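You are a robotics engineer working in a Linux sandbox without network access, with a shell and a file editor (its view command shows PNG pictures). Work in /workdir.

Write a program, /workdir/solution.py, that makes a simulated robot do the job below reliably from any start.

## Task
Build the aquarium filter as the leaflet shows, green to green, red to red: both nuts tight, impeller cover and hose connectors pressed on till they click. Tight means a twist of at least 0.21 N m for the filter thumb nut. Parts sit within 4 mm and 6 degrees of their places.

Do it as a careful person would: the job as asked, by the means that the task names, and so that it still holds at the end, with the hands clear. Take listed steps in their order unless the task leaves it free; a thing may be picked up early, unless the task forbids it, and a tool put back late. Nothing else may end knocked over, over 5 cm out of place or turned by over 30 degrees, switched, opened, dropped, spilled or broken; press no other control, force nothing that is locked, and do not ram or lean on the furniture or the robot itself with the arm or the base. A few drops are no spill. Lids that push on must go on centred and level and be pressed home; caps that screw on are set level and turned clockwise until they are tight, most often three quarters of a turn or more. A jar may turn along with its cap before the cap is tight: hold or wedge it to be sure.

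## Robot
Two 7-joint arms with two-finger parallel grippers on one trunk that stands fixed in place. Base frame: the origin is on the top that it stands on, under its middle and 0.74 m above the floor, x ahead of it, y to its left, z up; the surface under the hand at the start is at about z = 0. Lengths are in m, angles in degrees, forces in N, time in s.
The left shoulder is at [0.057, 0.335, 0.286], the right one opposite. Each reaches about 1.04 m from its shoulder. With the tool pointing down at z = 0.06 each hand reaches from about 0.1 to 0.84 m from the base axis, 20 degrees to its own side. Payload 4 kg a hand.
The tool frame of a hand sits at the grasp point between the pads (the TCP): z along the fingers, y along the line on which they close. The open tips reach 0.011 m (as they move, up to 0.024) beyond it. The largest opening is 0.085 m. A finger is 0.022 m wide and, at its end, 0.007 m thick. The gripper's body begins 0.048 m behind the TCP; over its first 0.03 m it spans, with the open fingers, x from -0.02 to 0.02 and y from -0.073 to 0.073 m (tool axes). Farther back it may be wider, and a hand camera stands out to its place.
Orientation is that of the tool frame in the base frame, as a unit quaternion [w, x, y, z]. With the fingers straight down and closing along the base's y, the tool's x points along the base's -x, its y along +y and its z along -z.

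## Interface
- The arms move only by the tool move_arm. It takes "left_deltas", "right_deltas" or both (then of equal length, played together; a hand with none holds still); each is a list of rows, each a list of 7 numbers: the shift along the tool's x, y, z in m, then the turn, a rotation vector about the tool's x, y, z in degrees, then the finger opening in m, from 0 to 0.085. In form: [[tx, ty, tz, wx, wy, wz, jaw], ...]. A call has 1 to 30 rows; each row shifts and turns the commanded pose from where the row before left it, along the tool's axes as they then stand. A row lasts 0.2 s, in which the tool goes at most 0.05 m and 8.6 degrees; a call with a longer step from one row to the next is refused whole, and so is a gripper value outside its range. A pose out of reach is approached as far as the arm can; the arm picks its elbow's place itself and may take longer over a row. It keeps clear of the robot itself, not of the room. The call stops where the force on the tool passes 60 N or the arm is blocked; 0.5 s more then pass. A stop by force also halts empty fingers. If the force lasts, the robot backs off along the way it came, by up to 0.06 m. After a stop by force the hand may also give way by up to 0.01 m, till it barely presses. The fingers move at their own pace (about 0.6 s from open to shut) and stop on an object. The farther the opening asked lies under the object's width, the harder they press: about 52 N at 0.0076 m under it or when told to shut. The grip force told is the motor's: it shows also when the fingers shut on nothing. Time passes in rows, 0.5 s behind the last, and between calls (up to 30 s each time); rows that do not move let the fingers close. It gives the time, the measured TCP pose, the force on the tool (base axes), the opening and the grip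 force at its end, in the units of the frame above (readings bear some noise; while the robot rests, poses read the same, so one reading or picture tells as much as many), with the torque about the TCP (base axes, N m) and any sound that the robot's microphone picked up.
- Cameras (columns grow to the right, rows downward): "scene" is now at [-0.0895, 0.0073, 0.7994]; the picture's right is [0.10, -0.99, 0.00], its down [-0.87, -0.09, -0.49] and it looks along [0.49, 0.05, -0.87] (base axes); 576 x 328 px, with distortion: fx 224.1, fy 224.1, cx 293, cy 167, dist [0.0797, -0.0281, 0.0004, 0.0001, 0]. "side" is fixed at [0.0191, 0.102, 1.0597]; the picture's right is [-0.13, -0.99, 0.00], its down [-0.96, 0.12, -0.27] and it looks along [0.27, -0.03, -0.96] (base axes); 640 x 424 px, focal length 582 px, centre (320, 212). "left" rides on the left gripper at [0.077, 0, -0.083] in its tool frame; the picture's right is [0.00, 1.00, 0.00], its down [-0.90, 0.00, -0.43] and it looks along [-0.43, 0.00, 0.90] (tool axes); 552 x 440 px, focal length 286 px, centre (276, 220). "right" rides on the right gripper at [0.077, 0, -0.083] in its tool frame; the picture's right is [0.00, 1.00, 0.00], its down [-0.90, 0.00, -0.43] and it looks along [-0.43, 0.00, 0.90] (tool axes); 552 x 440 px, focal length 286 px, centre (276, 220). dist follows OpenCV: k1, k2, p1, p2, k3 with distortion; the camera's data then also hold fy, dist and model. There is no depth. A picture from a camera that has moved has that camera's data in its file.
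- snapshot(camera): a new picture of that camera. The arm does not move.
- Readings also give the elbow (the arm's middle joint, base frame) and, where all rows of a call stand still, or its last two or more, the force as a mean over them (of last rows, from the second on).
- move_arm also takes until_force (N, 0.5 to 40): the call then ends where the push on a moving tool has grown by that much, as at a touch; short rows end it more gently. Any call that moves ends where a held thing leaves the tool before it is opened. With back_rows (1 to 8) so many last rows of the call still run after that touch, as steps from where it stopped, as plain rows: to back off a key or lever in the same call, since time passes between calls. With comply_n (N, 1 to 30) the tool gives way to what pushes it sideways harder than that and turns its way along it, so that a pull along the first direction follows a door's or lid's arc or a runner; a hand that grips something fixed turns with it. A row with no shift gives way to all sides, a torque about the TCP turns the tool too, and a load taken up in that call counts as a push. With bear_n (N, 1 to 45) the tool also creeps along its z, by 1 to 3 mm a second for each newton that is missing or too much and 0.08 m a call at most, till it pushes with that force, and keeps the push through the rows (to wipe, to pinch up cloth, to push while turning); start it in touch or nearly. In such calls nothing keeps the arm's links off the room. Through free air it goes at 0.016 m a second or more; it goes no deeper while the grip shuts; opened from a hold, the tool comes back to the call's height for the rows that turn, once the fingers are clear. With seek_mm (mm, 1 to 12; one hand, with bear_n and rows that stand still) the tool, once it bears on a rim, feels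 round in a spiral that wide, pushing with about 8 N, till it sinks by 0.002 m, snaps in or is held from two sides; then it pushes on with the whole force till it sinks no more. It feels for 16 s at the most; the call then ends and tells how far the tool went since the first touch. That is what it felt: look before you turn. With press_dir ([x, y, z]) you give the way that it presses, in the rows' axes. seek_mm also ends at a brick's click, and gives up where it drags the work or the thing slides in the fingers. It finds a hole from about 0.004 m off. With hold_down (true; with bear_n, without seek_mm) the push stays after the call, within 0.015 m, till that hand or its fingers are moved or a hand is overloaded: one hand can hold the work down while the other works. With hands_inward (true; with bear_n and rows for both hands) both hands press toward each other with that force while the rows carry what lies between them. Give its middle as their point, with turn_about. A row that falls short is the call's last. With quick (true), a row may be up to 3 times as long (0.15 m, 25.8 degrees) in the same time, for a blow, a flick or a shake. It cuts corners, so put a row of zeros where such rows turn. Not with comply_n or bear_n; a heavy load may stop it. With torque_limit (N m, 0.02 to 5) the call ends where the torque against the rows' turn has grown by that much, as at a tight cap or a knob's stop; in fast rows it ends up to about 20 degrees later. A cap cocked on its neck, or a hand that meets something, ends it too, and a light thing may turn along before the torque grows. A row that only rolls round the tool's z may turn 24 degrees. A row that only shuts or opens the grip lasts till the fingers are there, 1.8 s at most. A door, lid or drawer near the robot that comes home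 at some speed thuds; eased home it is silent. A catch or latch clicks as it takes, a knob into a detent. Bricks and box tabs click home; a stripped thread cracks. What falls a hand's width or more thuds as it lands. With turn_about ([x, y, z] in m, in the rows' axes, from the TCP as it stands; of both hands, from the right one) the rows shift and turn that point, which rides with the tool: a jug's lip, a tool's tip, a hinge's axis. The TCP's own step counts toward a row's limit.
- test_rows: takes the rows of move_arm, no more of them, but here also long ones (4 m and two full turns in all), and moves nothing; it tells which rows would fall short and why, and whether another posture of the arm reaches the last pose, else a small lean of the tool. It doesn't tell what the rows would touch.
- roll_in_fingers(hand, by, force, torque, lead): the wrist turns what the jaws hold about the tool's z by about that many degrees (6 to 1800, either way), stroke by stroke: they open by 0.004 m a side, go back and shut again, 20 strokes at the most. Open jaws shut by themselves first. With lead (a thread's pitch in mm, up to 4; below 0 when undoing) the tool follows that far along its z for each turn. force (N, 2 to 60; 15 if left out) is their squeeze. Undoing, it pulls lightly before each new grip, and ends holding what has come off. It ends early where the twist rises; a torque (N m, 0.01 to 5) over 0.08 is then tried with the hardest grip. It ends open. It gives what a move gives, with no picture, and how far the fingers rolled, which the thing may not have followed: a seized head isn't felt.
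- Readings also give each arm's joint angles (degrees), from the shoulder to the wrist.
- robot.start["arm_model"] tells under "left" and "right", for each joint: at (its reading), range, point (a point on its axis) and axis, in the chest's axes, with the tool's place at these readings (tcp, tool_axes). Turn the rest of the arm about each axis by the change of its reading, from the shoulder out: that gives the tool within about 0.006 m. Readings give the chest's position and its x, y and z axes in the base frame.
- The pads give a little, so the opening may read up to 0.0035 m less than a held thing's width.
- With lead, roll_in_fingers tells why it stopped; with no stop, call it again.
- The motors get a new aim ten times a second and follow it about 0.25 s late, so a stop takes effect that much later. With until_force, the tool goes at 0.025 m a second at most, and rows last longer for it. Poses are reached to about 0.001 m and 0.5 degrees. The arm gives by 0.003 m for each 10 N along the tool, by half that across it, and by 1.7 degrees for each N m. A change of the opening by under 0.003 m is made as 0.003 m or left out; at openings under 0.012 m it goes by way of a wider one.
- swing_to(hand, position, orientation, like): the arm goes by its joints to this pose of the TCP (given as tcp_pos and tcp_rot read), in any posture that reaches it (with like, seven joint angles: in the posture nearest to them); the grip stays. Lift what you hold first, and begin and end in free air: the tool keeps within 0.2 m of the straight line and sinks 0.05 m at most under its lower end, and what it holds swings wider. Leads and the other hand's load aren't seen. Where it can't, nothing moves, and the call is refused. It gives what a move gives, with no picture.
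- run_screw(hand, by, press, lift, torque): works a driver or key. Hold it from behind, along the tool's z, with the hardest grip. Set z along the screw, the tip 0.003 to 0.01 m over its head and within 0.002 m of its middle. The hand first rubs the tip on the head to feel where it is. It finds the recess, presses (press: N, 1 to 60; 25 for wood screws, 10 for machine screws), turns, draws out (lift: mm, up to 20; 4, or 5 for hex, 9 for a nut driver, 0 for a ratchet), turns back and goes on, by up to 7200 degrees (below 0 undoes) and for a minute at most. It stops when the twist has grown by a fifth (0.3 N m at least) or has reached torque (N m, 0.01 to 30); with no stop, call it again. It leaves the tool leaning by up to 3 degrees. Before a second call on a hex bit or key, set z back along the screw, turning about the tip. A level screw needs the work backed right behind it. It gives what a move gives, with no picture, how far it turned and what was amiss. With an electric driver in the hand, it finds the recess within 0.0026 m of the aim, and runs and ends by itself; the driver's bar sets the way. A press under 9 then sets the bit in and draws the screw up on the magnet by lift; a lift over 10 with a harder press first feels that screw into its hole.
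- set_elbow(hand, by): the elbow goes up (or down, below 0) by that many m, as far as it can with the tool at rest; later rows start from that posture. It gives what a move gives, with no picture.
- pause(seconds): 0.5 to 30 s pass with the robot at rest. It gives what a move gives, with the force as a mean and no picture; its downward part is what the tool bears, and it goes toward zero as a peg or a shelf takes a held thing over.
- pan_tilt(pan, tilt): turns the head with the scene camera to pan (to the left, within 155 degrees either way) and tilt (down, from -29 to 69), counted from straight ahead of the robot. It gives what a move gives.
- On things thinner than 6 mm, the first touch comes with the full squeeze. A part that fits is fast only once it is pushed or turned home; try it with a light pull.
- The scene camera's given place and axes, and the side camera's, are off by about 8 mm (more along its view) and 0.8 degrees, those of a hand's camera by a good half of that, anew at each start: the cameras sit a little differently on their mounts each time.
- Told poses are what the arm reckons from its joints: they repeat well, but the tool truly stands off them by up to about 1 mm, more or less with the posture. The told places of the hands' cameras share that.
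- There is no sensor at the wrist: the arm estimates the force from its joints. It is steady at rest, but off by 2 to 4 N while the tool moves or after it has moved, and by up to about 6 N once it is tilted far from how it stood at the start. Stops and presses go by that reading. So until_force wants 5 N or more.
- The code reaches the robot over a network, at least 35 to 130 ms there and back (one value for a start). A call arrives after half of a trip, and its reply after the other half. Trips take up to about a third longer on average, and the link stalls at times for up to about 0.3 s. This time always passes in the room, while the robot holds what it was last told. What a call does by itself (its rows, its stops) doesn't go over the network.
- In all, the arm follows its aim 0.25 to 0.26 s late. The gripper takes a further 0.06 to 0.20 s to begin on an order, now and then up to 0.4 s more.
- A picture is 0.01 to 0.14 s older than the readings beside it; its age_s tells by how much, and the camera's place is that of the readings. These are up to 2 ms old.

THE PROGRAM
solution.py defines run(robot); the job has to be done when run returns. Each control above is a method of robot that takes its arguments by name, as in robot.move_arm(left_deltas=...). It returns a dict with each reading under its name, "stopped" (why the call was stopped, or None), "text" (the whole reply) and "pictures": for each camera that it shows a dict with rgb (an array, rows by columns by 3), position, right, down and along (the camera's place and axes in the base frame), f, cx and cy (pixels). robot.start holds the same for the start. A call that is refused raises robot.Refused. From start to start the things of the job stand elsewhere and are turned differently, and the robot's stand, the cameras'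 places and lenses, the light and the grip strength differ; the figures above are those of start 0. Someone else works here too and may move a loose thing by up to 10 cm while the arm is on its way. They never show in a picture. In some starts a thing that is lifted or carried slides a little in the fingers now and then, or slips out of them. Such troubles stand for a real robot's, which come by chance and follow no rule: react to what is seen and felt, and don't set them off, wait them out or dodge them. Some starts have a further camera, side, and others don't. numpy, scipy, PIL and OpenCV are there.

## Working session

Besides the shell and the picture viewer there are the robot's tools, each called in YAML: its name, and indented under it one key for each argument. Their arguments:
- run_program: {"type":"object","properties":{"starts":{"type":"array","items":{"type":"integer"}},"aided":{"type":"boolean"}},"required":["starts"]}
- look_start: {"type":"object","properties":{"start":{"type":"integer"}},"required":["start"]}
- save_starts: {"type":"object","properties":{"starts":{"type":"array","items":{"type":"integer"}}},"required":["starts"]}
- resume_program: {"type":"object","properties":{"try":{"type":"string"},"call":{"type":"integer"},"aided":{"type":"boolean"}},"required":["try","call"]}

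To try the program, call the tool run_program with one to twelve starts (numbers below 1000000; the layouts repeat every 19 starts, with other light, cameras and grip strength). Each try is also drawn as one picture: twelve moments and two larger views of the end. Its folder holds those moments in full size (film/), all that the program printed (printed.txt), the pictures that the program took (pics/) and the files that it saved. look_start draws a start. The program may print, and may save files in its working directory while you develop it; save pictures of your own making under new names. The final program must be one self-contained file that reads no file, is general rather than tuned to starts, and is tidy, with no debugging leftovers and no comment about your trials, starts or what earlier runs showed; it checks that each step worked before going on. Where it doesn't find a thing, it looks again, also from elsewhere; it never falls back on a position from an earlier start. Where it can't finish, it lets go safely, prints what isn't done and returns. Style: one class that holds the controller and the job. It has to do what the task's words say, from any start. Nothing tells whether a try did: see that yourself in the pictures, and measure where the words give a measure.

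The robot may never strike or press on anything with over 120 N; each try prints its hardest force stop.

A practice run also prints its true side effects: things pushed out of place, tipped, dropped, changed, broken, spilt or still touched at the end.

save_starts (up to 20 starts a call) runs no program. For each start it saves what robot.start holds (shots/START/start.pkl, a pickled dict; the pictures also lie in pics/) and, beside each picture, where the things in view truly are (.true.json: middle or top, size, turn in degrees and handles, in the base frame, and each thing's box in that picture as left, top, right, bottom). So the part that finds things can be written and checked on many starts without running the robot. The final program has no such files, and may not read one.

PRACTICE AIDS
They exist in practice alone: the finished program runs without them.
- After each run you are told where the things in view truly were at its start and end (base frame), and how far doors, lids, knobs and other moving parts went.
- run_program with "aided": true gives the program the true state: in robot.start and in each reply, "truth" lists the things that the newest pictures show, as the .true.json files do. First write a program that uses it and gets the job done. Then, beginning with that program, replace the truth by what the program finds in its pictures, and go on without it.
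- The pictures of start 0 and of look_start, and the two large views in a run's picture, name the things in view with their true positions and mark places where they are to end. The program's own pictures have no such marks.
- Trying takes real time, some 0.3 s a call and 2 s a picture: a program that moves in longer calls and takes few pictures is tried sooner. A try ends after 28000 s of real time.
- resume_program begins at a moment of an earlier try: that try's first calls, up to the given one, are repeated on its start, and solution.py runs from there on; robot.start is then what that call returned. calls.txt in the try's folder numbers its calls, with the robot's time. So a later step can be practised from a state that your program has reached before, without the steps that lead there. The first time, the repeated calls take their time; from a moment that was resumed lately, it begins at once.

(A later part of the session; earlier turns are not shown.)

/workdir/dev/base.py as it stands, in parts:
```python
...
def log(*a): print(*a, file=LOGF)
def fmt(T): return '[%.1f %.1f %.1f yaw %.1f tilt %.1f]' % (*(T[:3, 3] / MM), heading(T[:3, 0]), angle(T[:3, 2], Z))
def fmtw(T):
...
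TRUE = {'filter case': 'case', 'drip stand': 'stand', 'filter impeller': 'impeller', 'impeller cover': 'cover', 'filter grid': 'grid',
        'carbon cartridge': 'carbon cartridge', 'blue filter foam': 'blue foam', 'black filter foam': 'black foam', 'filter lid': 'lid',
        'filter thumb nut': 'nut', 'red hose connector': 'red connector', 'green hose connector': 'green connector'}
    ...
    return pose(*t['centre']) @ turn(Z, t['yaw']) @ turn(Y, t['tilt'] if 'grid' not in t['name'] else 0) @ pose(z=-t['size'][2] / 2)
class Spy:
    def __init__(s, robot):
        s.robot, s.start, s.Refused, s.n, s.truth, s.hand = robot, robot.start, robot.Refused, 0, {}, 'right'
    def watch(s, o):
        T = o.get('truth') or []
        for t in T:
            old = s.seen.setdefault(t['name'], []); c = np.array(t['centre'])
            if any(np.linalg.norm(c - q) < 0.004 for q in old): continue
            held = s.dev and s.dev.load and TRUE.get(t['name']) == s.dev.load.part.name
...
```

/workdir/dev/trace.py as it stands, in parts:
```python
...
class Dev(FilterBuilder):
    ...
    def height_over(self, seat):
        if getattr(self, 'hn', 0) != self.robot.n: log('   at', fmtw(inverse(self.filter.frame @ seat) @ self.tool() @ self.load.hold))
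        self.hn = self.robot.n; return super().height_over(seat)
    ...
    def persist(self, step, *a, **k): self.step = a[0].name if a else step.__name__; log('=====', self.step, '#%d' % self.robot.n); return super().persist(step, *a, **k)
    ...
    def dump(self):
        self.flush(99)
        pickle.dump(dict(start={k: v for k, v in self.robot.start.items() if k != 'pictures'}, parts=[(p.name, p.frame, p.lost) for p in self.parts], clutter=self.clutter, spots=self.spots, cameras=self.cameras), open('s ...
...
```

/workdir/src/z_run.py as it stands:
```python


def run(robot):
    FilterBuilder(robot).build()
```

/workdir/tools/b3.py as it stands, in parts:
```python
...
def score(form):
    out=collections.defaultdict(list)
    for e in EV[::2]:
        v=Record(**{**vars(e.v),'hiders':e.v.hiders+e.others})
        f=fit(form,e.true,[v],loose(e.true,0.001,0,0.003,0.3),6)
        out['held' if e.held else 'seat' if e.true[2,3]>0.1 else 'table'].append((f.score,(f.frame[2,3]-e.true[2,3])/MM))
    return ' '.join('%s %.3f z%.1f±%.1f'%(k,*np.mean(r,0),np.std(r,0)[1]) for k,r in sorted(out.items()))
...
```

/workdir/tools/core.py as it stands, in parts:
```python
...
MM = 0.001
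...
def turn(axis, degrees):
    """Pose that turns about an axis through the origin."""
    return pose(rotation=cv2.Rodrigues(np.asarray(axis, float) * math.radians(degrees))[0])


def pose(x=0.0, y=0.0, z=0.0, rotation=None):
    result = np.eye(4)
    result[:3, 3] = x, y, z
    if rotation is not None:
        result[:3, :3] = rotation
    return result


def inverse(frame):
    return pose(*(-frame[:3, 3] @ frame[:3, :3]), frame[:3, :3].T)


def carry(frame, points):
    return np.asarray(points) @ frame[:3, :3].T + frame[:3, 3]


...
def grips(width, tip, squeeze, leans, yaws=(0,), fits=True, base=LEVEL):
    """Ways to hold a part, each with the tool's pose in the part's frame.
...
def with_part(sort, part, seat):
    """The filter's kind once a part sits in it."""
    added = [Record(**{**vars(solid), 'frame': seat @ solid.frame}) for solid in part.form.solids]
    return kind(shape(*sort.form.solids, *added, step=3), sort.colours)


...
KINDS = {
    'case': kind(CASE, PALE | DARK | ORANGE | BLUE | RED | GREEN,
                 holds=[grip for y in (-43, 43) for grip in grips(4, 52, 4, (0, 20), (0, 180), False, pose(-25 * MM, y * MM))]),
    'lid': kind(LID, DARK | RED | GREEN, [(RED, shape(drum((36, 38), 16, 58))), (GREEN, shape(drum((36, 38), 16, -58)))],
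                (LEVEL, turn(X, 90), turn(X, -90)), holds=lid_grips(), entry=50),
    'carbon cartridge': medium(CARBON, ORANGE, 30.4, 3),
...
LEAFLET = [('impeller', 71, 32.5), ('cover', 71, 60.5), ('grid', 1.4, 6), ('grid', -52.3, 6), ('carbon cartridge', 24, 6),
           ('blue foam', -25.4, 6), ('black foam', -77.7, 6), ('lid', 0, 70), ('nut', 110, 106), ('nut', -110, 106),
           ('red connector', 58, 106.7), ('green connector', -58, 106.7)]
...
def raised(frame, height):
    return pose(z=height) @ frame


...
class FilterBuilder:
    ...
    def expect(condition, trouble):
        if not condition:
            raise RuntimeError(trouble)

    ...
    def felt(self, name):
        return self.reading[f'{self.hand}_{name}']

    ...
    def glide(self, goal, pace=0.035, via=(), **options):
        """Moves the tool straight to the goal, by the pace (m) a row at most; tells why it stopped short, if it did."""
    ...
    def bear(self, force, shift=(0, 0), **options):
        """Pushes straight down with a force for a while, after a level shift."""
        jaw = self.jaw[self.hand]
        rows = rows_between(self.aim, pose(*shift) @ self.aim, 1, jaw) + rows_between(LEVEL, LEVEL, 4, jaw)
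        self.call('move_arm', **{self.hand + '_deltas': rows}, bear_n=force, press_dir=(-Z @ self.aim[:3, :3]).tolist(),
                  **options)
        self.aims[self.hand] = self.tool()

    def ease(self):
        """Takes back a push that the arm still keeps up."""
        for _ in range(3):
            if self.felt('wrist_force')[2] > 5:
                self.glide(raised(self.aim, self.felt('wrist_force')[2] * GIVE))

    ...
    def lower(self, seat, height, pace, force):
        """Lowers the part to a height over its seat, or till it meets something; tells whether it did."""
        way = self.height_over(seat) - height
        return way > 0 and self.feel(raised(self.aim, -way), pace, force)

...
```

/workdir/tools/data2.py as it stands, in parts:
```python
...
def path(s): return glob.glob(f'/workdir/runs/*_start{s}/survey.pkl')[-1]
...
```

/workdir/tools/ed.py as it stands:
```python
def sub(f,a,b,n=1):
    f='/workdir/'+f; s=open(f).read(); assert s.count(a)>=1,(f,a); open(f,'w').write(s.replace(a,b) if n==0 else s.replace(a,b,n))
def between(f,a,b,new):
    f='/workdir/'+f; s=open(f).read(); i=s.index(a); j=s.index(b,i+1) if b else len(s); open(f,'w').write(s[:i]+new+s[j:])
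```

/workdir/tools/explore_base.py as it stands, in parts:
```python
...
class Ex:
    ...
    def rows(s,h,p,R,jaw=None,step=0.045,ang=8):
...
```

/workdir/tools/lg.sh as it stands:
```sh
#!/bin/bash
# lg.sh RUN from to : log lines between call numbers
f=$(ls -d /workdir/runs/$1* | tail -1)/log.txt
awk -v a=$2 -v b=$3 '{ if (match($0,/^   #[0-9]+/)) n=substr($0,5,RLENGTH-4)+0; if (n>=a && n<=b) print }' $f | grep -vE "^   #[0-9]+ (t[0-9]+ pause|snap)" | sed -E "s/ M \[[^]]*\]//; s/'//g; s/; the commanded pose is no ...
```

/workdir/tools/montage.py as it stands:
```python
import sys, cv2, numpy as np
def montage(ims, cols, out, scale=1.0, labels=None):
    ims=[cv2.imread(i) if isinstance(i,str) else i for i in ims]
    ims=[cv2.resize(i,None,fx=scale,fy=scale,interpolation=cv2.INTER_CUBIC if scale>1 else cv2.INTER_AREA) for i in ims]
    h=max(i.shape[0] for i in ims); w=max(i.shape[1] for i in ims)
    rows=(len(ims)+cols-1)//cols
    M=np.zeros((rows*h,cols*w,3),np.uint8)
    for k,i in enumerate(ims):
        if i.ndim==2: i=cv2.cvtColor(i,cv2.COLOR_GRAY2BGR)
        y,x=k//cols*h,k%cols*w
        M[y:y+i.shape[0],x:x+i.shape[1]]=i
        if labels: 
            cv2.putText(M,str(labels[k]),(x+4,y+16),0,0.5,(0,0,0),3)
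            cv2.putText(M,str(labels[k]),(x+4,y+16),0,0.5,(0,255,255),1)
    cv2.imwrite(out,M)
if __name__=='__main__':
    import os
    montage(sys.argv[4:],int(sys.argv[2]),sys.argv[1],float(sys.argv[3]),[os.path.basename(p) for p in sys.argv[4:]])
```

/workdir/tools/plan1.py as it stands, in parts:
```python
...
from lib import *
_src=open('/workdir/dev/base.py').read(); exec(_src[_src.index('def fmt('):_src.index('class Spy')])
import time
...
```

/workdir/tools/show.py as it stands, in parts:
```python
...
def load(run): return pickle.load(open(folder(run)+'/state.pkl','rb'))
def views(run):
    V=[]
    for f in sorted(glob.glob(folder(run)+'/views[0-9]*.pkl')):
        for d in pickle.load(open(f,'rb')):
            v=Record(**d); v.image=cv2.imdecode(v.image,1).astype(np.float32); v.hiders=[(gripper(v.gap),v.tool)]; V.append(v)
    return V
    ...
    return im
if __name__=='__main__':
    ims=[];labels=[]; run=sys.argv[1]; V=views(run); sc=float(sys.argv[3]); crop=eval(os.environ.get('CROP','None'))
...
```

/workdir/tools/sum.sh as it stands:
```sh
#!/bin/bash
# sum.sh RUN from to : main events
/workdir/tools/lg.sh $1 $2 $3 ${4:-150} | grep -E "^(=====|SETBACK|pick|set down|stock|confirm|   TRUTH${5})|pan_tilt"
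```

View /workdir/view/a.png

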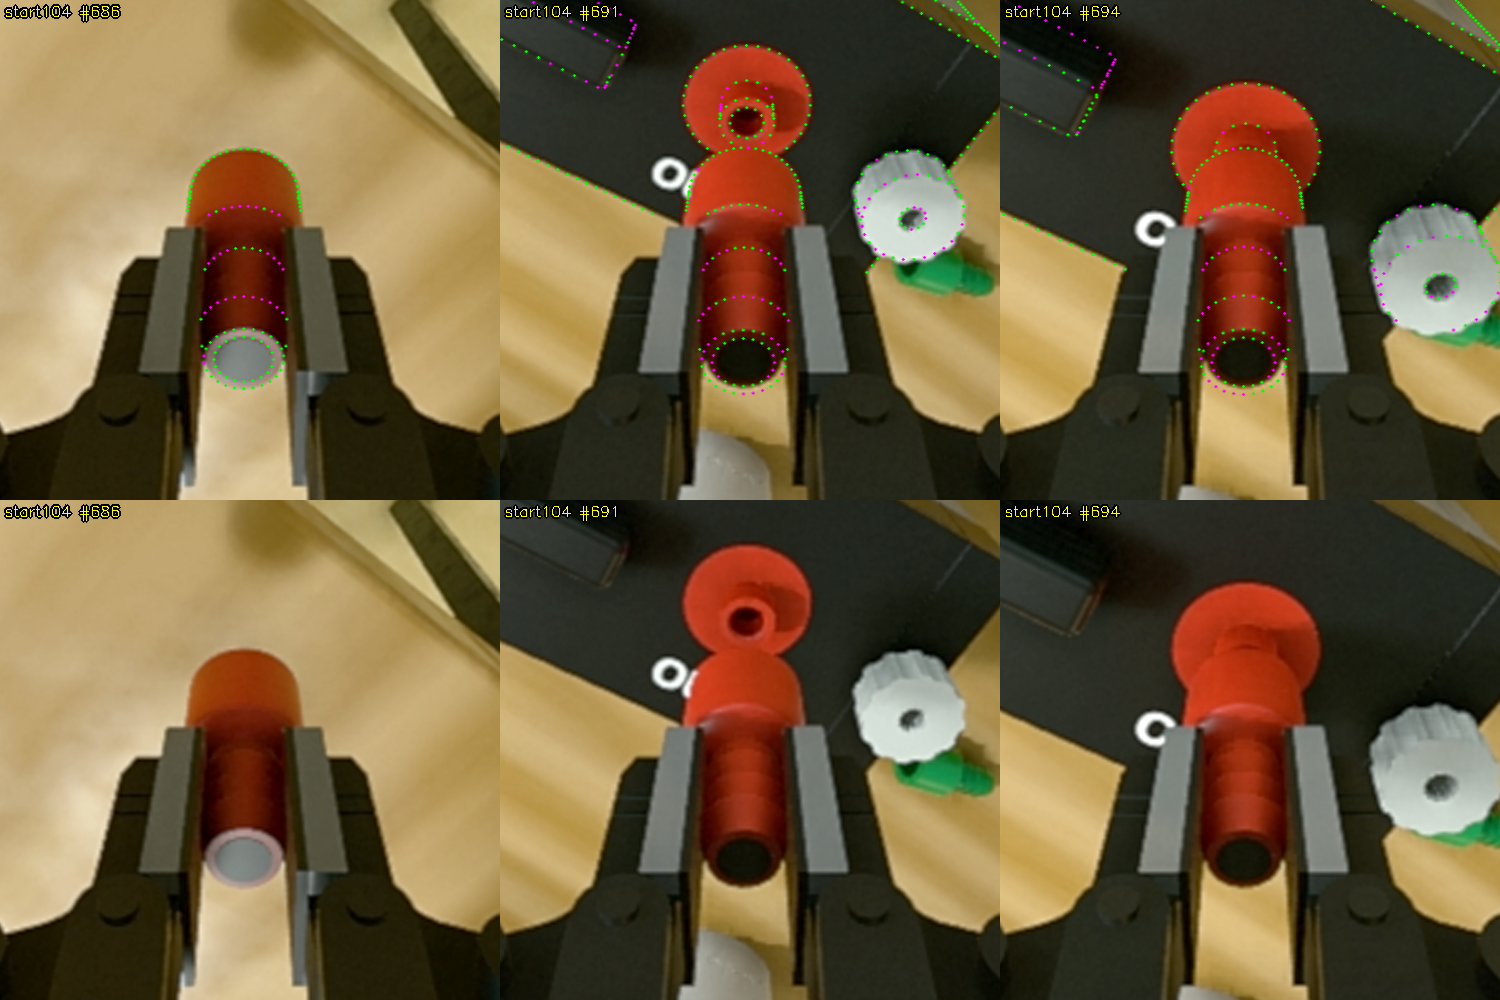

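```bash
cd /workdir && cat > tools/hold1.py <<'E'
# true pose of held parts in the tool frame over successive checks; caches the load views
from lib import *
import show
_src=open('/workdir/dev/base.py').read(); exec(_src[_src.index('def fmt('):_src.index('class Spy')])
def carries(run):
    out=[]; last=None
    for f in sorted(glob.glob(run+'/views[0-9]*.pkl')):
        for d in pickle.load(open(f,'rb')):
            if 'load' not in d: continue
            if d['load'][3]==0 or not out: out.append([])
            out[-1].append(d)
    return out
def true_centre(d):
    name=d['load'][0]; c=carry(d['tool']@d['load'][1],KINDS[name].middle); T=[t for t in d['truth'] or [] if TRUE.get(t['name'])==name]
    return min(T,key=lambda t:np.linalg.norm(c-t['centre'])) if T else None
if __name__=='__main__':
  first={}
  for run in sorted(glob.glob('/workdir/runs/01[78]*')+glob.glob('/workdir/runs/02[12]*')):
    for C in carries(run):
        name,hold=C[0]['load'][:2]; nominal=carry(hold,KINDS[name].middle); rows=[]
        for d in C:
            t=true_centre(d)
            if t and 'held' in d: rows.append((d['n'],(carry(inverse(d['tool']),t['centre'])-nominal)/MM,t['tilt'],(carry(inverse(d['tool'])@d['held'],KINDS[name].middle)-nominal)/MM))
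        if not rows: continue
        first.setdefault((name,C[0]['load'][2].fits),[]).append(np.r_[rows[0][1],rows[-1][3]-rows[-1][1]])
        if max(np.abs(r[1]).max() for r in rows)>3.2: print(run[-8:],name,'lean',C[0]['load'][2].lean,' '.join('#%d(%.1f %.1f %.1f|%d)'%(r[0],*r[1],r[2]) for r in rows))
  for k,v in sorted(first.items()):
    v=np.array(v); print(k,len(v),'true-nominal',np.median(v,0)[:3].round(1),(1.48*np.median(abs(v-np.median(v,0)),0))[:3].round(1),' fit-true',np.median(v,0)[3:].round(1),(1.48*np.median(abs(v-np.median(v,0)),0))[3:].round(1))
E
cd tools && OMP_NUM_THREADS=1 python3 hold1.py | cut -c1-220
```

```text
_start76 cover lean 120 #186(5.0 -0.6 4.6|0) #191(5.1 0.2 4.1|89)
_start76 cover lean 55 #211(-9.5 -0.4 8.6|90) #217(-10.5 0.5 8.8|180) #225(-10.5 0.0 7.7|180) #232(-10.1 -0.0 8.3|179) #241(-10.4 -0.1 8.6|89)
_start76 cover lean 55 #261(-11.1 -0.4 9.8|90) #267(-10.6 0.8 9.2|178) #274(-10.7 0.0 9.1|179) #284(-9.9 -0.7 8.6|89)
_start84 grid lean 15 #186(0.4 -0.2 -0.3|2) #191(1.0 -0.4 4.0|0) #194(0.9 -0.6 3.5|0)
_start84 lid lean 0 #375(-0.3 0.0 -0.9|0) #380(-0.5 0.4 4.0|0) #383(-0.3 0.2 4.9|0)
_start86 grid lean 0 #167(-0.1 -0.1 0.4|2) #172(0.3 0.3 3.9|0) #175(-0.0 -0.4 5.0|0)
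_start86 black foam lean 0 #264(-0.3 -0.3 1.6|0) #269(0.7 0.4 7.6|0) #272(0.1 -0.5 7.0|0)
_start87 impeller lean 45 #73(-12.5 0.4 12.4|0) #78(-12.1 0.1 11.9|6)
_start98 grid lean 15 #138(-0.5 0.5 0.7|2) #143(-0.9 -0.1 3.8|0) #146(-2.1 0.0 3.6|0)
_start98 blue foam lean 0 #234(-0.5 0.1 3.7|0) #239(-0.8 -0.2 3.9|0) #242(0.1 -0.1 3.6|1)
_start98 black foam lean 15 #268(0.7 0.4 3.9|0) #273(-0.4 -0.5 3.8|1) #276(-0.0 0.1 4.1|1)
start103 carbon cartridge lean 0 #547(0.4 0.2 -0.6|0) #552(0.9 -0.9 3.1|0) #555(0.9 -1.2 3.6|0)
start103 blue foam lean 0 #579(0.9 -0.6 3.5|0) #584(0.2 -0.8 3.8|1) #587(0.0 -0.6 3.3|1)
start108 carbon cartridge lean 0 #423(-0.6 -0.1 -0.2|0) #428(-0.0 0.5 4.1|0) #431(0.8 0.8 4.8|0)
_start97 impeller lean 75 #126(0.4 -0.1 4.3|76) #131(0.8 -0.4 4.3|75)
_start97 grid lean 15 #266(0.1 0.3 -0.1|2) #273(1.2 -0.6 7.0|0) #276(1.7 -0.3 6.7|0)
_start97 black foam lean 0 #433(-0.3 0.5 1.3|0) #441(0.1 -0.0 4.6|1) #444(0.2 -0.2 4.4|1)
_start99 impeller lean 75 #323(-1.1 -0.5 3.2|76) #329(0.8 0.0 3.3|74)
_start99 green connector lean 60 #756(0.7 -0.5 3.2|91) #762(1.9 -0.2 3.0|1)
start101 grid lean 0 #142(-0.0 0.3 -0.5|2) #147(0.5 -0.1 0.2|0) #150(0.6 -0.1 6.7|0) #153(0.2 0.1 7.2|0)
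start101 carbon cartridge lean 0 #208(0.2 0.5 -0.1|0) #213(0.0 -0.2 -0.3|0) #216(0.6 0.5 4.7|0) #219(0.6 0.1 4.8|0) #237(2.3 -0.5 -1.2|5) #240(2.1 -0.4 -1.5|0)
start101 lid lean 0 #327(-0.2 0.5 -1.0|0) #332(-0.3 0.2 3.1|0) #335(-0.6 0.4 3.3|0)
start102 carbon cartridge lean 45 #205(0.9 -0.2 0.4|0) #210(0.7 -0.4 0.5|2) #213(0.9 -0.4 0.5|2) #231(2.6 -0.8 -3.6|2) #234(2.9 -0.7 -2.6|2)
start104 blue foam lean 0 #334(-0.4 1.2 4.0|0) #342(0.1 -1.0 4.4|0) #345(-0.6 -0.5 4.2|0)
start104 red connector lean 0 #731(-1.0 -1.0 4.8|1) #736(-1.2 0.4 5.1|0) #739(-1.3 0.5 5.3|0)
start104 red connector lean 0 #775(-2.2 -0.7 4.4|2) #780(-1.4 0.8 4.4|1) #783(-1.3 0.7 4.4|3) #811(-2.9 0.6 -3.2|5) #814(-2.7 0.6 -3.6|5) #839(-2.1 -0.1 -3.2|3) #842(-2.9 -0.2 -3.0|3)
start104 green connector lean 40 #877(0.5 -0.7 3.3|101) #887(-1.6 0.2 2.8|1)
start104 green connector lean 0 #956(-3.7 -0.9 5.7|5) #961(-3.3 0.0 5.3|1) #964(-3.9 0.5 5.1|0) #967(-3.1 0.6 4.9|1)
start104 green connector lean 0 #1003(-2.7 -1.3 6.3|2) #1008(-2.8 0.4 6.0|1) #1011(-2.7 0.3 5.5|2) #1014(-2.5 0.3 6.1|3)
start118 green connector lean 60 #776(1.1 0.1 3.4|91) #782(1.3 0.7 3.0|0)
start125 blue foam lean 0 #289(0.8 0.1 3.1|0) #294(-0.5 0.1 3.2|1) #297(-0.3 0.0 3.5|1)
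start127 grid lean 0 #332(1.0 0.3 -0.2|0) #337(1.2 0.2 -0.4|1) #340(1.0 0.2 5.1|0) #343(1.1 -0.4 5.3|0)
start127 nut lean 0 #517(1.0 -0.2 -0.4|0) #522(1.2 0.5 7.8|1) #525(1.0 0.3 7.7|1)
('black foam', True) 16 true-nominal [0.4 0.1 1.7] [0.8 0.6 0.6]  fit-true [-1.3 -0.1  1.6] [0.6 0.4 0.7]
('blue foam', True) 16 true-nominal [ 0.8 -0.3  2.5] [0.4 0.5 1.3]  fit-true [-1.2  0.1  1.1] [0.5 0.5 0.4]
('carbon cartridge', False) 1 true-nominal [ 0.3 -0.2 -0.5] [0. 0. 0.]  fit-true [-0.4  0.5 -0.2] [0. 0. 0.]
('carbon cartridge', True) 17 true-nominal [ 0.7  0.2 -0.5] [0.5 0.6 0.3]  fit-true [-0.6  0.   0.7] [0.3 0.7 0.8]
('cover', False) 18 true-nominal [-0.4 -0.2  1.1] [1.  0.2 0.6]  fit-true [ 0.3  0.1 -1.2] [0.4 0.4 0.8]
('cover', True) 21 true-nominal [-0.3  0.1  0. ] [0.6 0.2 0.7]  fit-true [ 0.7 -0.  -1. ] [0.5 0.6 0.4]
('green connector', False) 19 true-nominal [ 0.   0.1 -0.1] [1.  0.6 0.8]  fit-true [-0.2  0.2 -0.6] [0.8 0.2 1. ]
('green connector', True) 15 true-nominal [ 0.1 -0.3 -0.1] [0.8 0.5 0.3]  fit-true [-0.5 -0.1  0.1] [0.7 0.5 0.9]
('grid', True) 35 true-nominal [-0.1 -0.2 -0.1] [0.9 0.6 0.4]  fit-true [-0.1  0.1 -0.4] [0.4 0.5 0.5]
('impeller', False) 10 true-nominal [0. 0. 1.] [0.7 0.5 0.9]  fit-true [-0.3 -0.2 -0.3] [0.9 0.2 1. ]
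('impeller', True) 24 true-nominal [ 0.3  0.1 -0.6] [0.8 0.4 0.4]  fit-true [-0.4  0.1  0.4] [0.5 0.5 0.8]
('lid', np.True_) 26 true-nominal [-0.5  0.1 -0. ] [0.4 0.3 0.6]  fit-true [ 0.3 -0.  -0.3] [0.6 0.5 0.4]
('nut', False) 5 true-nominal [-0.2  0.1  0. ] [0.8 0.4 0.2]  fit-true [ 0.1  0.1 -1. ] [0.4 0.3 0.7]
('nut', True) 31 true-nominal [ 0.2 -0.1 -0.4] [0.7 0.3 0.5]  fit-true [ 0.   0.1 -0.5] [0.6 0.5 0.6]
('red connector', False) 22 true-nominal [-0.2 -0.1 -0. ] [0.5 0.6 0.7]  fit-true [-0.1 -0.  -0.9] [0.7 0.4 0.6]
('red connector', True) 15 true-nominal [ 0.1  0.1 -0.1] [0.8 0.7 0.4]  fit-true [-0.1 -0.1  0.1] [0.7 0.6 0.7]
```

```bash
cd /workdir; grep "track case" runs/022_start101/log.txt | tail -4 | head -1; grep "^stock" runs/022_start101/log.txt | head -1 | cut -c1-900; cat tools/build.py; cat tools/lib.py | head -20; cat tools/ed.py
```

```text
track case score 0.82 fill 0.98 n 275 (-0.46 -1.20 0.36 | -0.00 -0.02 -0.09) [296.8 -17.0 0.4 yaw -96.8 tilt 0.2] ERR -1.2 -0.8 0.4 tilt 0/0 
stock 31s case [297.3 -17.7 0.0 yaw -96.8 tilt 0.1]; lid [439.1 -56.9 0.0 yaw 88.9 tilt 0.0]; carbon cartridge [147.5 -15.6 0.0 yaw 120.3 tilt 0.0]; blue foam [396.9 183.9 -0.3 yaw 168.4 tilt 0.0]; black foam [463.3 392.3 -0.3 yaw 71.5 tilt 0.0]; stand [232.2 270.6 0.0 yaw -101.5 tilt 0.0]; grid [230.6 272.9 5.0 yaw -101.5 tilt 1.5]; grid [240.9 316.2 5.0 yaw -102.6 tilt 0.4]; cover [58.2 -79.9 0.0 yaw -90.0 tilt 0.0]; nut [328.4 141.3 0.0 yaw 0.0 tilt 0.0]; nut [307.6 -199.6 0.0 yaw -0.0 tilt 0.0]; impeller [154.6 106.3 0.0 yaw -10.4 tilt 0.0]; red connector [383.9 -347.0 15.8 yaw -39.7 tilt 100.4]; green connector [340.5 -258.8 15.8 yaw 20.1 tilt 100.1];
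import glob,sys
src=''.join(open(f).read() for f in sorted(glob.glob('/workdir/src/[a-y]_*.py')))
if len(sys.argv)>1:
    for f in sys.argv[1:]: src+='\n\n'+open(f).read()
else: src+=open('/workdir/src/z_run.py').read()
open('/workdir/solution.py','w').write(src); compile(src,'solution.py','exec'); print(len(src.splitlines()),'lines')
import glob,os,sys,pickle,json
sys.path.insert(0,'/workdir/tools')
from montage import montage
SRC=''.join(open(f).read() for f in sorted(glob.glob('/workdir/src/[a-y]_*.py')))
if open('/workdir/tools/core.py').read()!=SRC: open('/workdir/tools/core.%d'%os.getpid(),'w').write(SRC); os.rename('/workdir/tools/core.%d'%os.getpid(),'/workdir/tools/core.py')
from core import *
import core
def draw(view,items,scale=2,crop=None,gain=1.3,hiders=True):
    im=np.clip(view.image[...,::-1],0,255)/255.; im=(255*im**(1/gain)).astype(np.uint8)
    pts=[]
    for form,frame in items:
        p=probe(form,frame,view,view.hiders if hiders else [],2)
        if p is not None: pts.append((p.pixels,(p.weight*(np.abs(p.offset)<0.8)).max(1)))
    x0,y0,x1,y1=0,0,im.shape[1],im.shape[0]
    if crop and pts:
        a=np.concatenate([p for p,_ in pts]); c=(a.min(0)+a.max(0))/2; h=max(a.max(0)-a.min(0))/2+12
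        x0,y0=c-h; scale=crop/(2*h); size=(crop,crop)
    else: size=(int(x1*scale),int(y1*scale))
    im=cv2.warpAffine(im,np.array([[scale,0,-x0*scale],[0,scale,-y0*scale]]),size,flags=cv2.INTER_CUBIC)
    for p,w in pts:
def sub(f,a,b,n=1):
    f='/workdir/'+f; s=open(f).read(); assert s.count(a)>=1,(f,a); open(f,'w').write(s.replace(a,b) if n==0 else s.replace(a,b,n))
def between(f,a,b,new):
    f='/workdir/'+f; s=open(f).read(); i=s.index(a); j=s.index(b,i+1) if b else len(s); open(f,'w').write(s[:i]+new+s[j:])
```

```bash
cd /workdir && cat > dev/resume.py <<'E'
def resumed(robot, run, case, done, frames, cls=None):
    st = pickle.load(open('/workdir/runs/%s/state.pkl' % run, 'rb')); robot.start['arm_model'] = st['start']['arm_model']
    d = (cls or Dev)(Spy(robot)); d.robot.dev = d; d.cameras, d.clutter, d.spots = st['cameras'], st['clutter'], st['spots']
    d.filter.frame, d.filter.lost = pose(case[0] * MM, case[1] * MM) @ turn(Z, case[2]), False
    for name, x, z in LEAFLET[:done]:
        d.filter.sort = with_part(d.filter.sort, KINDS[name], pose(x * MM, 0, z * MM)); k = next(i for i, p in enumerate(d.parts) if p.name == name); del d.parts[k]
    for name, frame in frames:
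        p = next(p for p in d.parts if p.name == name and p.lost); p.frame, p.lost = frame, False
    return d
def mm(x, y, z=0, yaw=0, tilt=0): return pose(x * MM, y * MM, z * MM) @ turn(Z, yaw) @ turn(Y, tilt)
E
cat > dev/exp7.py <<'E'
for n in ('red connector', 'green connector'):
    KINDS[n].grips[0] = grips(23.6, 5, 10, [0])[0]
class Exp(Dev):
    def press_home(self, seat):
        part = self.load.part
        self.lower(seat, 0, MM, 6)
        for force in (10, 15, 20, 25, 30, 35, 40, 45, 45):
            if not part.fast:
                self.bear(force); self.height_over(seat)
                t = self.robot.snapshot(camera=self.hand)['truth']; log('TILT', [(q['centre'], q['tilt']) for q in t if TRUE.get(q['name']) == part.name])
        self.ease()
        self.expect(part.fast, f'the {part.name} does not click')
def run(robot):
    d = resumed(robot, '022_start101', (297.3, -17, -96.8), 10, [('stand', mm(232, 270.6, 0, -101.5)), ('red connector', mm(369, -381)), ('green connector', mm(340.5, -258.8, 15.8, 200, 101))], Exp)
    d.hand = 'left'
    try:
        for name, x, z in LEAFLET[10:]:
            p = next(p for p in d.parts if p.name == name); p.lost = name[0] == 'g'
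            d.persist(d.install, p, pose(x * MM, 0, z * MM), tries=3)
    except Exception: log(traceback.format_exc()); print(traceback.format_exc()[-500:])
    d.dump()
E
python3 tools/build.py dev/base.py dev/trace.py dev/resume.py dev/exp7.py; sed -n 458,470p runs/022_start101/calls.txt | cut -c1-100; tools/lg.sh 022_start101 458 468 120
```

```text
2013 lines
458 1208.3 s snapshot
459 1210.4 s move_arm
460 1213.0 s move_arm
461 1214.0 s move_arm
462 1215.2 s move_arm
463 1216.5 s move_arm
464 1218.0 s move_arm
465 1219.1 s move_arm
466 1220.2 s move_arm
467 1221.4 s move_arm
468 1222.4 s move_arm
469 1229.3 s swing_to
470 1233.1 s swing_to
load red connector score 0.67 fill 0.71 n 127 tries 1 change (-0.20 0.00 0.34 | -0.01 -0.17 -0.05) ERR 0.2 0.8 0.5 tilt 
   #459 t1210 move_arm l {until_force: 12, rows: 4, sum: [-29.8, -0.1, 17.7, 0.0, 0.2, 0.0], jaw: 19.6} -> [370.3, -366.
   #460 t1213 move_arm l {until_force: 6, rows: 9, sum: [-7.7, -0.0, 4.6, 0.0, 0.0, 0.0], jaw: 19.6} -> [369.7, -365.8, 
   TRUTH #461 red hose connector now [0.369, -0.381, 0.024] 91.0 0 was [0.367, -0.332, 0.011]
   #461 t1214 move_arm l {rows: 1, sum: [0.0, 0.0, 0.0, 0.0, 0.0, 0.0], jaw: 31.0} -> [369.5, -365.9, 23.2] F [0.6, -0.9
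   #462 t1215 move_arm l {rows: 3, sum: [25.7, 0.1, -15.4, 0.0, 0.0, 0.0], jaw: 31.0} -> [368.9, -366.2, 53.0] F [0.2, -
   #463 t1216 move_arm l {rows: 1, sum: [25.7, 0.1, -15.4, 0.0, 0.0, 0.0], jaw: 85.0} -> [370.0, -366.1, 83.3] F [0.7, 0
pick red connector right lean 0 fits cost 2.6 cpu 77
   #464 t1218 move_arm l {rows: 4, sum: [100.1, 0.4, -60.0, 0.0, 0.0, 0.0], jaw: 85.0} -> [369.6, -365.9, 199.9] F [0.9,
   #465 t1219 move_arm l {rows: 2, sum: [34.3, 0.1, -20.6, 0.0, 0.0, 0.0], jaw: 85.0} -> [369.2, -366.7, 240.3] F [1.1, 
   #466 t1220 move_arm l {rows: 2, sum: [34.3, 0.1, -20.6, 0.0, 0.0, 0.0], jaw: 85.0} -> [368.9, -365.9, 279.9] F [1.5, 
   #467 t1221 move_arm l {rows: 2, sum: [34.3, 0.1, -20.6, 0.0, 0.0, 0.0], jaw: 85.0} -> [370.6, -366.1, 320.4] F [1.4, 
   #468 t1222 move_arm l {rows: 2, sum: [34.3, 0.1, -20.6, 0.0, 0.0, 0.0], jaw: 85.0} -> [370.1, -365.8, 360.9] F [1.7, 
```

resume_program:
  try: "022_start101"
  call: 463
  aided: true

```text
start 101: the program ran to its end; ended at 1661 s after 189 calls; force stops 0; side effects: none; picture: runs/023_start101/film.png
truly, at the start (base frame, m): filter case middle [0.298, -0.017, 0.06], turned -97.0 degrees; filter impeller middle [0.155, 0.107, 0.022], turned 110.0 degrees; filter grid middle [0.243, 0.319, 0.05], turned -102.0 degrees; filter grid middle [0.233, 0.275, 0.05], turned -102.0 degrees; black filter foam middle [0.464, 0.392, 0.045], turned 71.0 degrees; blue filter foam middle [0.397, 0.184, 0.045], turned -12.0 degrees; carbon cartridge middle [0.148, -0.015, 0.045], turned 120.0 degrees; filter lid middle [0.439, -0.056, 0.028], turned 89.0 degrees; impeller cover middle [0.06, -0.078, 0.017], turned -101.0 degrees; filter thumb nut middle [0.329, 0.142, 0.009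], turned 4.0 degrees; filter thumb nut middle [0.308, -0.199, 0.009], turned 27.0 degrees; green hose connector middle [0.319, -0.266, 0.011], turned -160.0 degrees; red hose connector middle [0.367, -0.332, 0.011], turned 140.0 degrees; aquarium filter leaflet middle [0.625, -0.022, 0.133], turned -86.0 degrees; fountain crown middle [0.385, 0.418, 0.01], turned -90.0 degrees; drip stand middle [0.232, 0.27, 0.013], turned -102.0 degrees
truly, at the end (base frame, m): filter case middle [0.298, -0.016, 0.06], turned -97.0 degrees; filter impeller middle [0.289, -0.087, 0.054], turned 143.0 degrees; filter grid middle [0.304, 0.036, 0.051], turned -97.0 degrees; filter grid middle [0.298, -0.017, 0.051], turned -97.0 degrees; black filter foam middle [0.309, 0.06, 0.051], turned -96.0 degrees; blue filter foam middle [0.3, 0.01, 0.051], turned -97.0 degrees; carbon cartridge middle [0.294, -0.038, 0.051], turned -97.0 degrees; filter lid middle [0.298, -0.016, 0.098], turned -97.0 degrees; impeller cover middle [0.289, -0.086, 0.077], turned -85.0 degrees; filter thumb nut middle [0.284, -0.126, 0.114], turned -21.0 degrees; filter thumb nut middle [0.311, 0.093, 0.114], turned 85.0 degrees; green hose connector middle [0.305, 0.041, 0.13], turned -117.0 degrees; red hose connector middle [0.291, -0.074, 0.13], turned 143.0 degrees; drip stand middle [0.233, 0.271, 0.013], turned -102.0 degrees; aquarium filter leaflet middle [0.625, -0.022, 0.133], turned -86.0 degrees; fountain crown middle [0.385, 0.418, 0.01], turned -90.0 degrees
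```

```bash
cd /workdir && cat > tools/pr.sh <<'E'
#!/bin/bash
# press phases of a run
grep -E "bear_n|^   at |TILT|SETBACK|=====|TRUTH|^load|^pick|until_force': 6" runs/$1*/log.txt | sed -E "s/'press_dir': \[[^]]*\], //; s/'//g; s/move_arm //; s/stopped in row.*//; s/\{heard.*//; s/rows: [0-9]+, //; s/, jaw: [0-9.]+//; s/score.*change//" | cut -c1-${2:-190}
E
chmod +x tools/pr.sh; tools/pr.sh 023
```

```text
===== red connector #0
pick red connector right lean 0 fits cost 2.7 cpu 2
load red connector  (0.38 0.12 -1.69 | 0.22 0.75 0.00) ERR -0.2 -0.6 1.2 tilt 1/0
load red connector  (0.03 -0.06 0.19 | 0.02 -0.31 -0.01) ERR -0.2 -0.3 1.7 tilt 0/1
load red connector  (0.70 0.11 -0.89 | -0.06 -0.87 -0.01) ERR 0.2 1.2 2.4 tilt 1/1
   at (-0.23 0.45 15.66 | -0.07 0.17 0.14)
   #29 t1266 r {until_force: 6, sum: [-0.1, -0.0, 11.7, 0.0, 0.0, 0.0]} -> [290.5, -74.3, 142.5] F [0.8, 3.9, -1.9] M [-0.41, 0.07, 0.05] gap 24.0 46N STOP 
   at (-0.79 0.26 8.96 | 0.03 0.37 0.24)
   #30 t1283 r {bear_n: 8, seek_mm: 2.5, sum: [0.0, 0.0, 0.0, 0.0, 0.0, 0.0]} -> [290.5, -74.1, 138.6] F [3.9, -1.7, 7.5] M [-0.44, 0.03, 0.11] gap 24.0 46N  the right tool went since the fi
   at (-0.76 0.41 5.06 | 0.23 0.01 -1.56)
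   #32 t1285 r {until_force: 6, sum: [-0.0, -0.1, 5.1, 0.0, 0.0, 0.0]} -> [290.6, -74.1, 138.6] F [4.5, 1.9, -3.4] M [-0.58, 0.22, -0.09] gap 24.0 46N STOP 
   #33 t1287 r {bear_n: 10, sum: [0.0, 0.0, 0.0, 0.0, 0.0, 0.0]} -> [290.5, -74.1, 138.6] F [4.3, -1.2, 8.5] M [-0.63, 0.24, -0.03] gap 24.0 46N   
   at (-0.83 0.41 5.06 | 0.54 0.12 -1.30)
TILT [([0.291, -0.074, 0.134], 1)]
   #35 t1288 r {bear_n: 15, sum: [0.0, 0.0, 0.0, 0.0, 0.0, 0.0]} -> [290.5, -74.1, 138.6] F [3.7, -1.9, 13.5] M [-0.69, 0.25, -0.01] gap 24.0 46N   
   at (-0.88 0.43 5.06 | 0.59 0.22 -1.20)
TILT [([0.291, -0.074, 0.134], 1)]
   #37 t1290 r {bear_n: 20, sum: [0.0, 0.0, 0.0, 0.0, 0.0, 0.0]} -> [290.5, -74.1, 138.5] F [2.9, -2.9, 18.4] M [-0.73, 0.25, -0.02] gap 24.0 46N   
   at (-0.88 0.43 4.96 | 0.59 0.22 -1.20)
TILT [([0.291, -0.074, 0.134], 1)]
   #39 t1292 r {bear_n: 25, sum: [0.0, 0.0, 0.0, 0.0, 0.0, 0.0]} -> [290.3, -74.0, 134.8] F [3.9, -5.6, 22.9] M [-0.47, 0.14, 0.03] gap 24.0 46N  heard: snap 
   at (-0.88 0.24 1.27 | 0.64 0.32 -1.30)
TILT [([0.291, -0.074, 0.13], 1)]
   at (-0.79 0.19 1.26 | 0.54 0.12 -1.40)
   TRUTH #42 red hose connector now [0.291, -0.074, 0.13] 143.0 1 was [0.369, -0.381, 0.024]
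===== green connector #45
pick green connector right lean 120 w24 cost 1.0 cpu 11
load green connector  (0.09 0.02 -1.83 | 0.06 0.27 0.27) ERR 1.1 0.5 1.4 tilt 103/101
SETBACK #93 
   TRUTH #95 green hose connector now [0.347, -0.256, 0.012] 71.0 91 was [0.319, -0.266, 0.011]
pick green connector left lean 40 w24 cost 2.1 cpu 17
load green connector  (0.31 0.06 -0.01 | -0.01 -1.27 0.03) ERR -1.5 0.4 3.3 tilt 91/91 BAD
load green connector  (-0.05 -0.01 -0.13 | -0.05 0.91 0.11) ERR -3.7 -0.2 2.2 tilt 1/0 BAD
   #150 t1589 l {until_force: 6, sum: [5.7, 0.0, 6.9, 0.0, 0.0, 0.0]} -> [389.3, -230.1, 29.0] F [-0.1, 1.4, -1.1] M [-0.38, -0.12, -0.04] gap 24.0 24N STOP 
   TRUTH #151 green hose connector now [0.403, -0.23, 0.024] -144.0 0 was [0.347, -0.256, 0.012]
pick green connector left lean 0 fits cost 1.7 cpu 18
load green connector  (0.47 -0.05 -0.62 | -0.05 0.17 0.00) ERR 0.8 0.1 1.4 tilt 0/0
load green connector  (-0.27 -0.02 0.33 | -0.05 0.78 0.02) ERR -0.2 -0.1 1.1 tilt 1/0
load green connector  (0.21 -0.03 -0.22 | -0.07 -0.40 0.00) ERR -0.2 0.2 1.0 tilt 1/1
   at (-0.78 -0.15 16.38 | -0.05 0.23 0.25)
   #177 t1632 l {until_force: 6, sum: [0.2, 0.0, 12.4, 0.0, 0.0, 0.0]} -> [304.9, 41.2, 146.4] F [0.8, 1.3, -0.2] M [-0.47, 0.21, 0.03] gap 23.5 44N STOP 
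   at (-0.51 -0.20 11.08 | -0.05 0.23 0.36)
   #178 t1649 l {bear_n: 8, seek_mm: 2.5, sum: [0.0, 0.0, 0.0, 0.0, 0.0, 0.0]} -> [304.9, 41.2, 138.8] F [9.7, 0.4, 4.2] M [-0.58, -0.21, -0.07] gap 23.5 44N  the left tool went since the fi
   at (-0.97 -0.38 3.49 | -0.34 1.10 0.97)
   #179 t1650 l {until_force: 6, sum: [-0.0, 0.0, 3.5, 0.0, 0.0, 0.0]} -> [304.9, 41.2, 138.7] F [1.9, 0.9, -1.6] M [-0.53, 0.01, 0.09] gap 23.5 44N STOP 
   #180 t1652 l {bear_n: 10, sum: [0.0, 0.0, 0.0, 0.0, 0.0, 0.0]} -> [304.9, 41.2, 138.7] F [-0.3, 3.3, 9.6] M [-0.48, 0.05, 0.12] gap 23.5 44N   
   at (-0.99 -0.50 3.39 | -0.59 1.13 0.39)
TILT [([0.305, 0.041, 0.133], 1)]
   #182 t1654 l {bear_n: 15, sum: [0.0, 0.0, 0.0, 0.0, 0.0, 0.0]} -> [304.9, 41.2, 138.7] F [-1.0, 4.2, 14.0] M [-0.45, 0.09, 0.11] gap 23.5 44N   
   at (-0.99 -0.50 3.39 | -0.59 1.13 0.39)
TILT [([0.305, 0.041, 0.133], 1)]
   #184 t1656 l {bear_n: 20, sum: [0.0, 0.0, 0.0, 0.0, 0.0, 0.0]} -> [304.9, 41.1, 135.9] F [-1.4, 5.5, 16.3] M [-0.5, 0.12, 0.09] gap 23.5 44N  heard: snap 
   at (-1.06 -0.42 0.59 | -0.59 1.13 0.39)
TILT [([0.305, 0.041, 0.13], 1)]
   at (-1.02 -0.35 0.39 | -0.45 1.06 0.50)
   TRUTH #187 green hose connector now [0.305, 0.041, 0.13] -117.0 1 was [0.403, -0.23, 0.024]
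```

```bash
cd /workdir; tools/sum.sh 021_start103 715 952 260 | cut -c1-200; grep "track case" runs/021_start103/log.txt | tail -1;  grep "^stock" runs/021_start103/log.txt | head -1 | grep -o "stand [^;]*;\|green[^;]*;"; for f in runs/02[12]*/log.txt; do echo -n "$(grep -h "roll_in\|jaw': 9.0" $f | grep -o "gap 15.[0-9] [0-9]*N" | head -1 | cut -d' ' -f3) "; done
```

```text
   TRUTH #719 filter thumb nut now [0.199, -0.243, 0.114] -82.0 0 was [0.34, -0.259, 0.009]
SETBACK #722 the hand fell short
stock 0s
===== nut #751
pick nut left lean 0 fits True cost 3.5 cpu 134
   TRUTH #780 filter thumb nut now [0.225, -0.024, 0.114] -20.0 0 was [0.199, -0.243, 0.114]
===== red connector #782
pick red connector right lean 60 fits False cost 1.6 cpu 138
set down [310.0 -440.0 0.0 yaw -90.0 tilt 0.0]
SETBACK #799 stopped in row 10 (right hand): the held thing left the tool
   TRUTH #801 red hose connector now [0.262, -0.366, 0.011] 86.0 101 was [0.292, -0.422, 0.011]
stock 3s red connector [247.9 -346.6 15.8 yaw 125.7 tilt 100.5];
stock 2s red connector [248.0 -346.9 15.8 yaw 125.5 tilt 100.6];
pick red connector right lean 60 fits False cost 1.1 cpu 144
set down [340.0 -320.0 0.0 yaw -60.0 tilt 0.0]
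   TRUTH #849 red hose connector now [0.34, -0.319, 0.024] 129.0 0 was [0.262, -0.366, 0.011]
pick red connector right lean 0 fits True cost 2.7 cpu 145
   TRUTH #887 red hose connector now [0.204, -0.19, 0.13] -178.0 0 was [0.34, -0.319, 0.024]
===== green connector #890
pick green connector right lean 40 fits False cost 2.6 cpu 148
set down [250.0 -500.0 0.0 yaw -150.0 tilt 0.0]
   TRUTH #912 green hose connector now [0.251, -0.499, 0.024] 30.0 0 was [0.166, -0.449, 0.011]
pick green connector right lean 0 fits True cost 3.4 cpu 149
   TRUTH #949 green hose connector now [0.218, -0.074, 0.131] 115.0 2 was [0.251, -0.499, 0.024]
track case score 0.83 fill 0.99 n 247 (-0.39 0.02 -0.32 | -0.01 0.01 0.01) [210.9 -133.3 -0.1 yaw -97.1 tilt 0.0] ERR -0.1 0.7 -0.1 tilt 0/0 
stand [241.9 136.6 0.0 yaw -85.8 tilt 0.0];
green connector [179.0 -428.5 15.8 yaw 56.2 tilt 100.5];
24N  33N 42N 33N 40N  37N 24N 34N 32N 33N 34N  
```

```bash
cd /workdir && python3 - <<'E'
import sys; sys.path.insert(0,'/workdir/tools')
from ed import *
sub('dev/exp7.py',"grips(23.6, 5, 10, [0])","grips(23.6, 6, 23.6, [0])")
between('dev/exp7.py',"    d = resumed","    try:","    d = resumed(robot, '021_start103', (211, -134, -97.1), 10, [('stand', mm(242, 136.6, 0, -85.8)), ('red connector', mm(340, -319)), ('green connector', mm(179, -428.5, 15.8, 236, 101))], Exp)\n    d.hand = 'right'\n")
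sub('dev/exp7.py',"""            if not part.fast:
                self.bear""","""            if True:
                self.bear""")
sub('dev/exp7.py',"(10, 15, 20, 25, 30, 35, 40, 45, 45)","(15, 25, 35, 40, 45)")
sub('dev/exp7.py',"        self.ease()\n","        self.glide(raised(self.aim, -0.003), 0.0005); self.height_over(seat); log('TILT', self.felt('wrist_force'))\n        self.ease()\n")
E
python3 tools/build.py dev/base.py dev/trace.py dev/resume.py dev/exp7.py;  tools/lg.sh 021_start103 849 853 120
```

```text
2014 lines
   #849 t2028 move_arm r {rows: 1, sum: [0.0, 0.0, 0.0, 0.0, 0.0, 0.0], jaw: 30.6} -> [347.4, -332.4, 23.2] F [-3.3, 3.0
   #850 t2029 move_arm r {rows: 3, sum: [25.6, 0.3, -15.6, 0.0, 0.0, 0.0], jaw: 30.6} -> [347.4, -332.3, 53.4] F [-2.3, 
   #851 t2030 move_arm r {rows: 1, sum: [25.6, 0.3, -15.6, 0.0, 0.0, 0.0], jaw: 85.0} -> [347.2, -332.5, 82.9] F [-1.8, 
pick red connector right lean 0 fits True cost 2.7 cpu 145
   #852 t2032 move_arm r {rows: 4, sum: [99.7, 1.0, -60.9, 0.0, 0.0, 0.0], jaw: 33.0} -> [347.1, -332.2, 200.6] F [-1.2,
   #853 t2041 swing_to r {position: [0.34, -0.32, 0.2]} -> [339.6, -320.1, 199.6] F [-2.2, 1.2, 0.6] gap 32.8 0N   
```

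resume_program:
  try: "021_start103"
  call: 851
  aided: true

```text
start 103: the program ran to its end; ended at 2469 s after 201 calls; force stops 0; side effects: none; picture: runs/024_start103/film.png
truly, at the start (base frame, m): filter case middle [0.177, -0.155, 0.06], turned -108.0 degrees; filter impeller middle [0.402, 0.121, 0.022], turned 111.0 degrees; filter grid middle [0.238, 0.185, 0.05], turned -86.0 degrees; filter grid middle [0.242, 0.14, 0.05], turned -86.0 degrees; black filter foam middle [0.115, 0.051, 0.045], turned -23.0 degrees; blue filter foam middle [0.399, -0.05, 0.045], turned 6.0 degrees; carbon cartridge middle [0.412, 0.194, 0.045], turned -78.0 degrees; filter lid middle [0.382, -0.266, 0.028], turned -79.0 degrees; impeller cover middle [0.14, -0.344, 0.017], turned 90.0 degrees; filter thumb nut middle [0.21, -0.33, 0.009], turned -49.0 degrees; filter thumb nut middle [0.264, -0.363, 0.009], turned -25.0 degrees; green hose connector middle [0.166, -0.449, 0.011], turned -124.0 degrees; red hose connector middle [0.292, -0.422, 0.011], turned -4.0 degrees; aquarium filter leaflet middle [0.579, -0.073, 0.133], turned -91.0 degrees
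truly, at the end (base frame, m): filter case middle [0.21, -0.134, 0.06], turned -96.0 degrees; filter impeller middle [0.202, -0.205, 0.054], turned 143.0 degrees; filter grid middle [0.215, -0.081, 0.051], turned -96.0 degrees; filter grid middle [0.21, -0.135, 0.051], turned -96.0 degrees; black filter foam middle [0.219, -0.056, 0.051], turned 84.0 degrees; blue filter foam middle [0.215, -0.107, 0.051], turned -97.0 degrees; carbon cartridge middle [0.207, -0.159, 0.051], turned -96.0 degrees; filter lid middle [0.21, -0.134, 0.098], turned -96.0 degrees; impeller cover middle [0.202, -0.204, 0.077], turned -3.0 degrees; filter thumb nut middle [0.222, -0.025, 0.114], turned -22.0 degrees; filter thumb nut middle [0.395, -0.238, 0.009], turned -110.0 degrees; green hose connector middle [0.218, -0.074, 0.131], turned 118.0 degrees; red hose connector middle [0.204, -0.192, 0.13], turned 80.0 degrees; drip stand middle [0.242, 0.136, 0.013], turned -86.0 degrees; aquarium filter leaflet middle [0.579, -0.073, 0.133], turned -91.0 degrees; fountain motor base middle [0.27, 0.67, 0.051], turned -90.0 degrees
```

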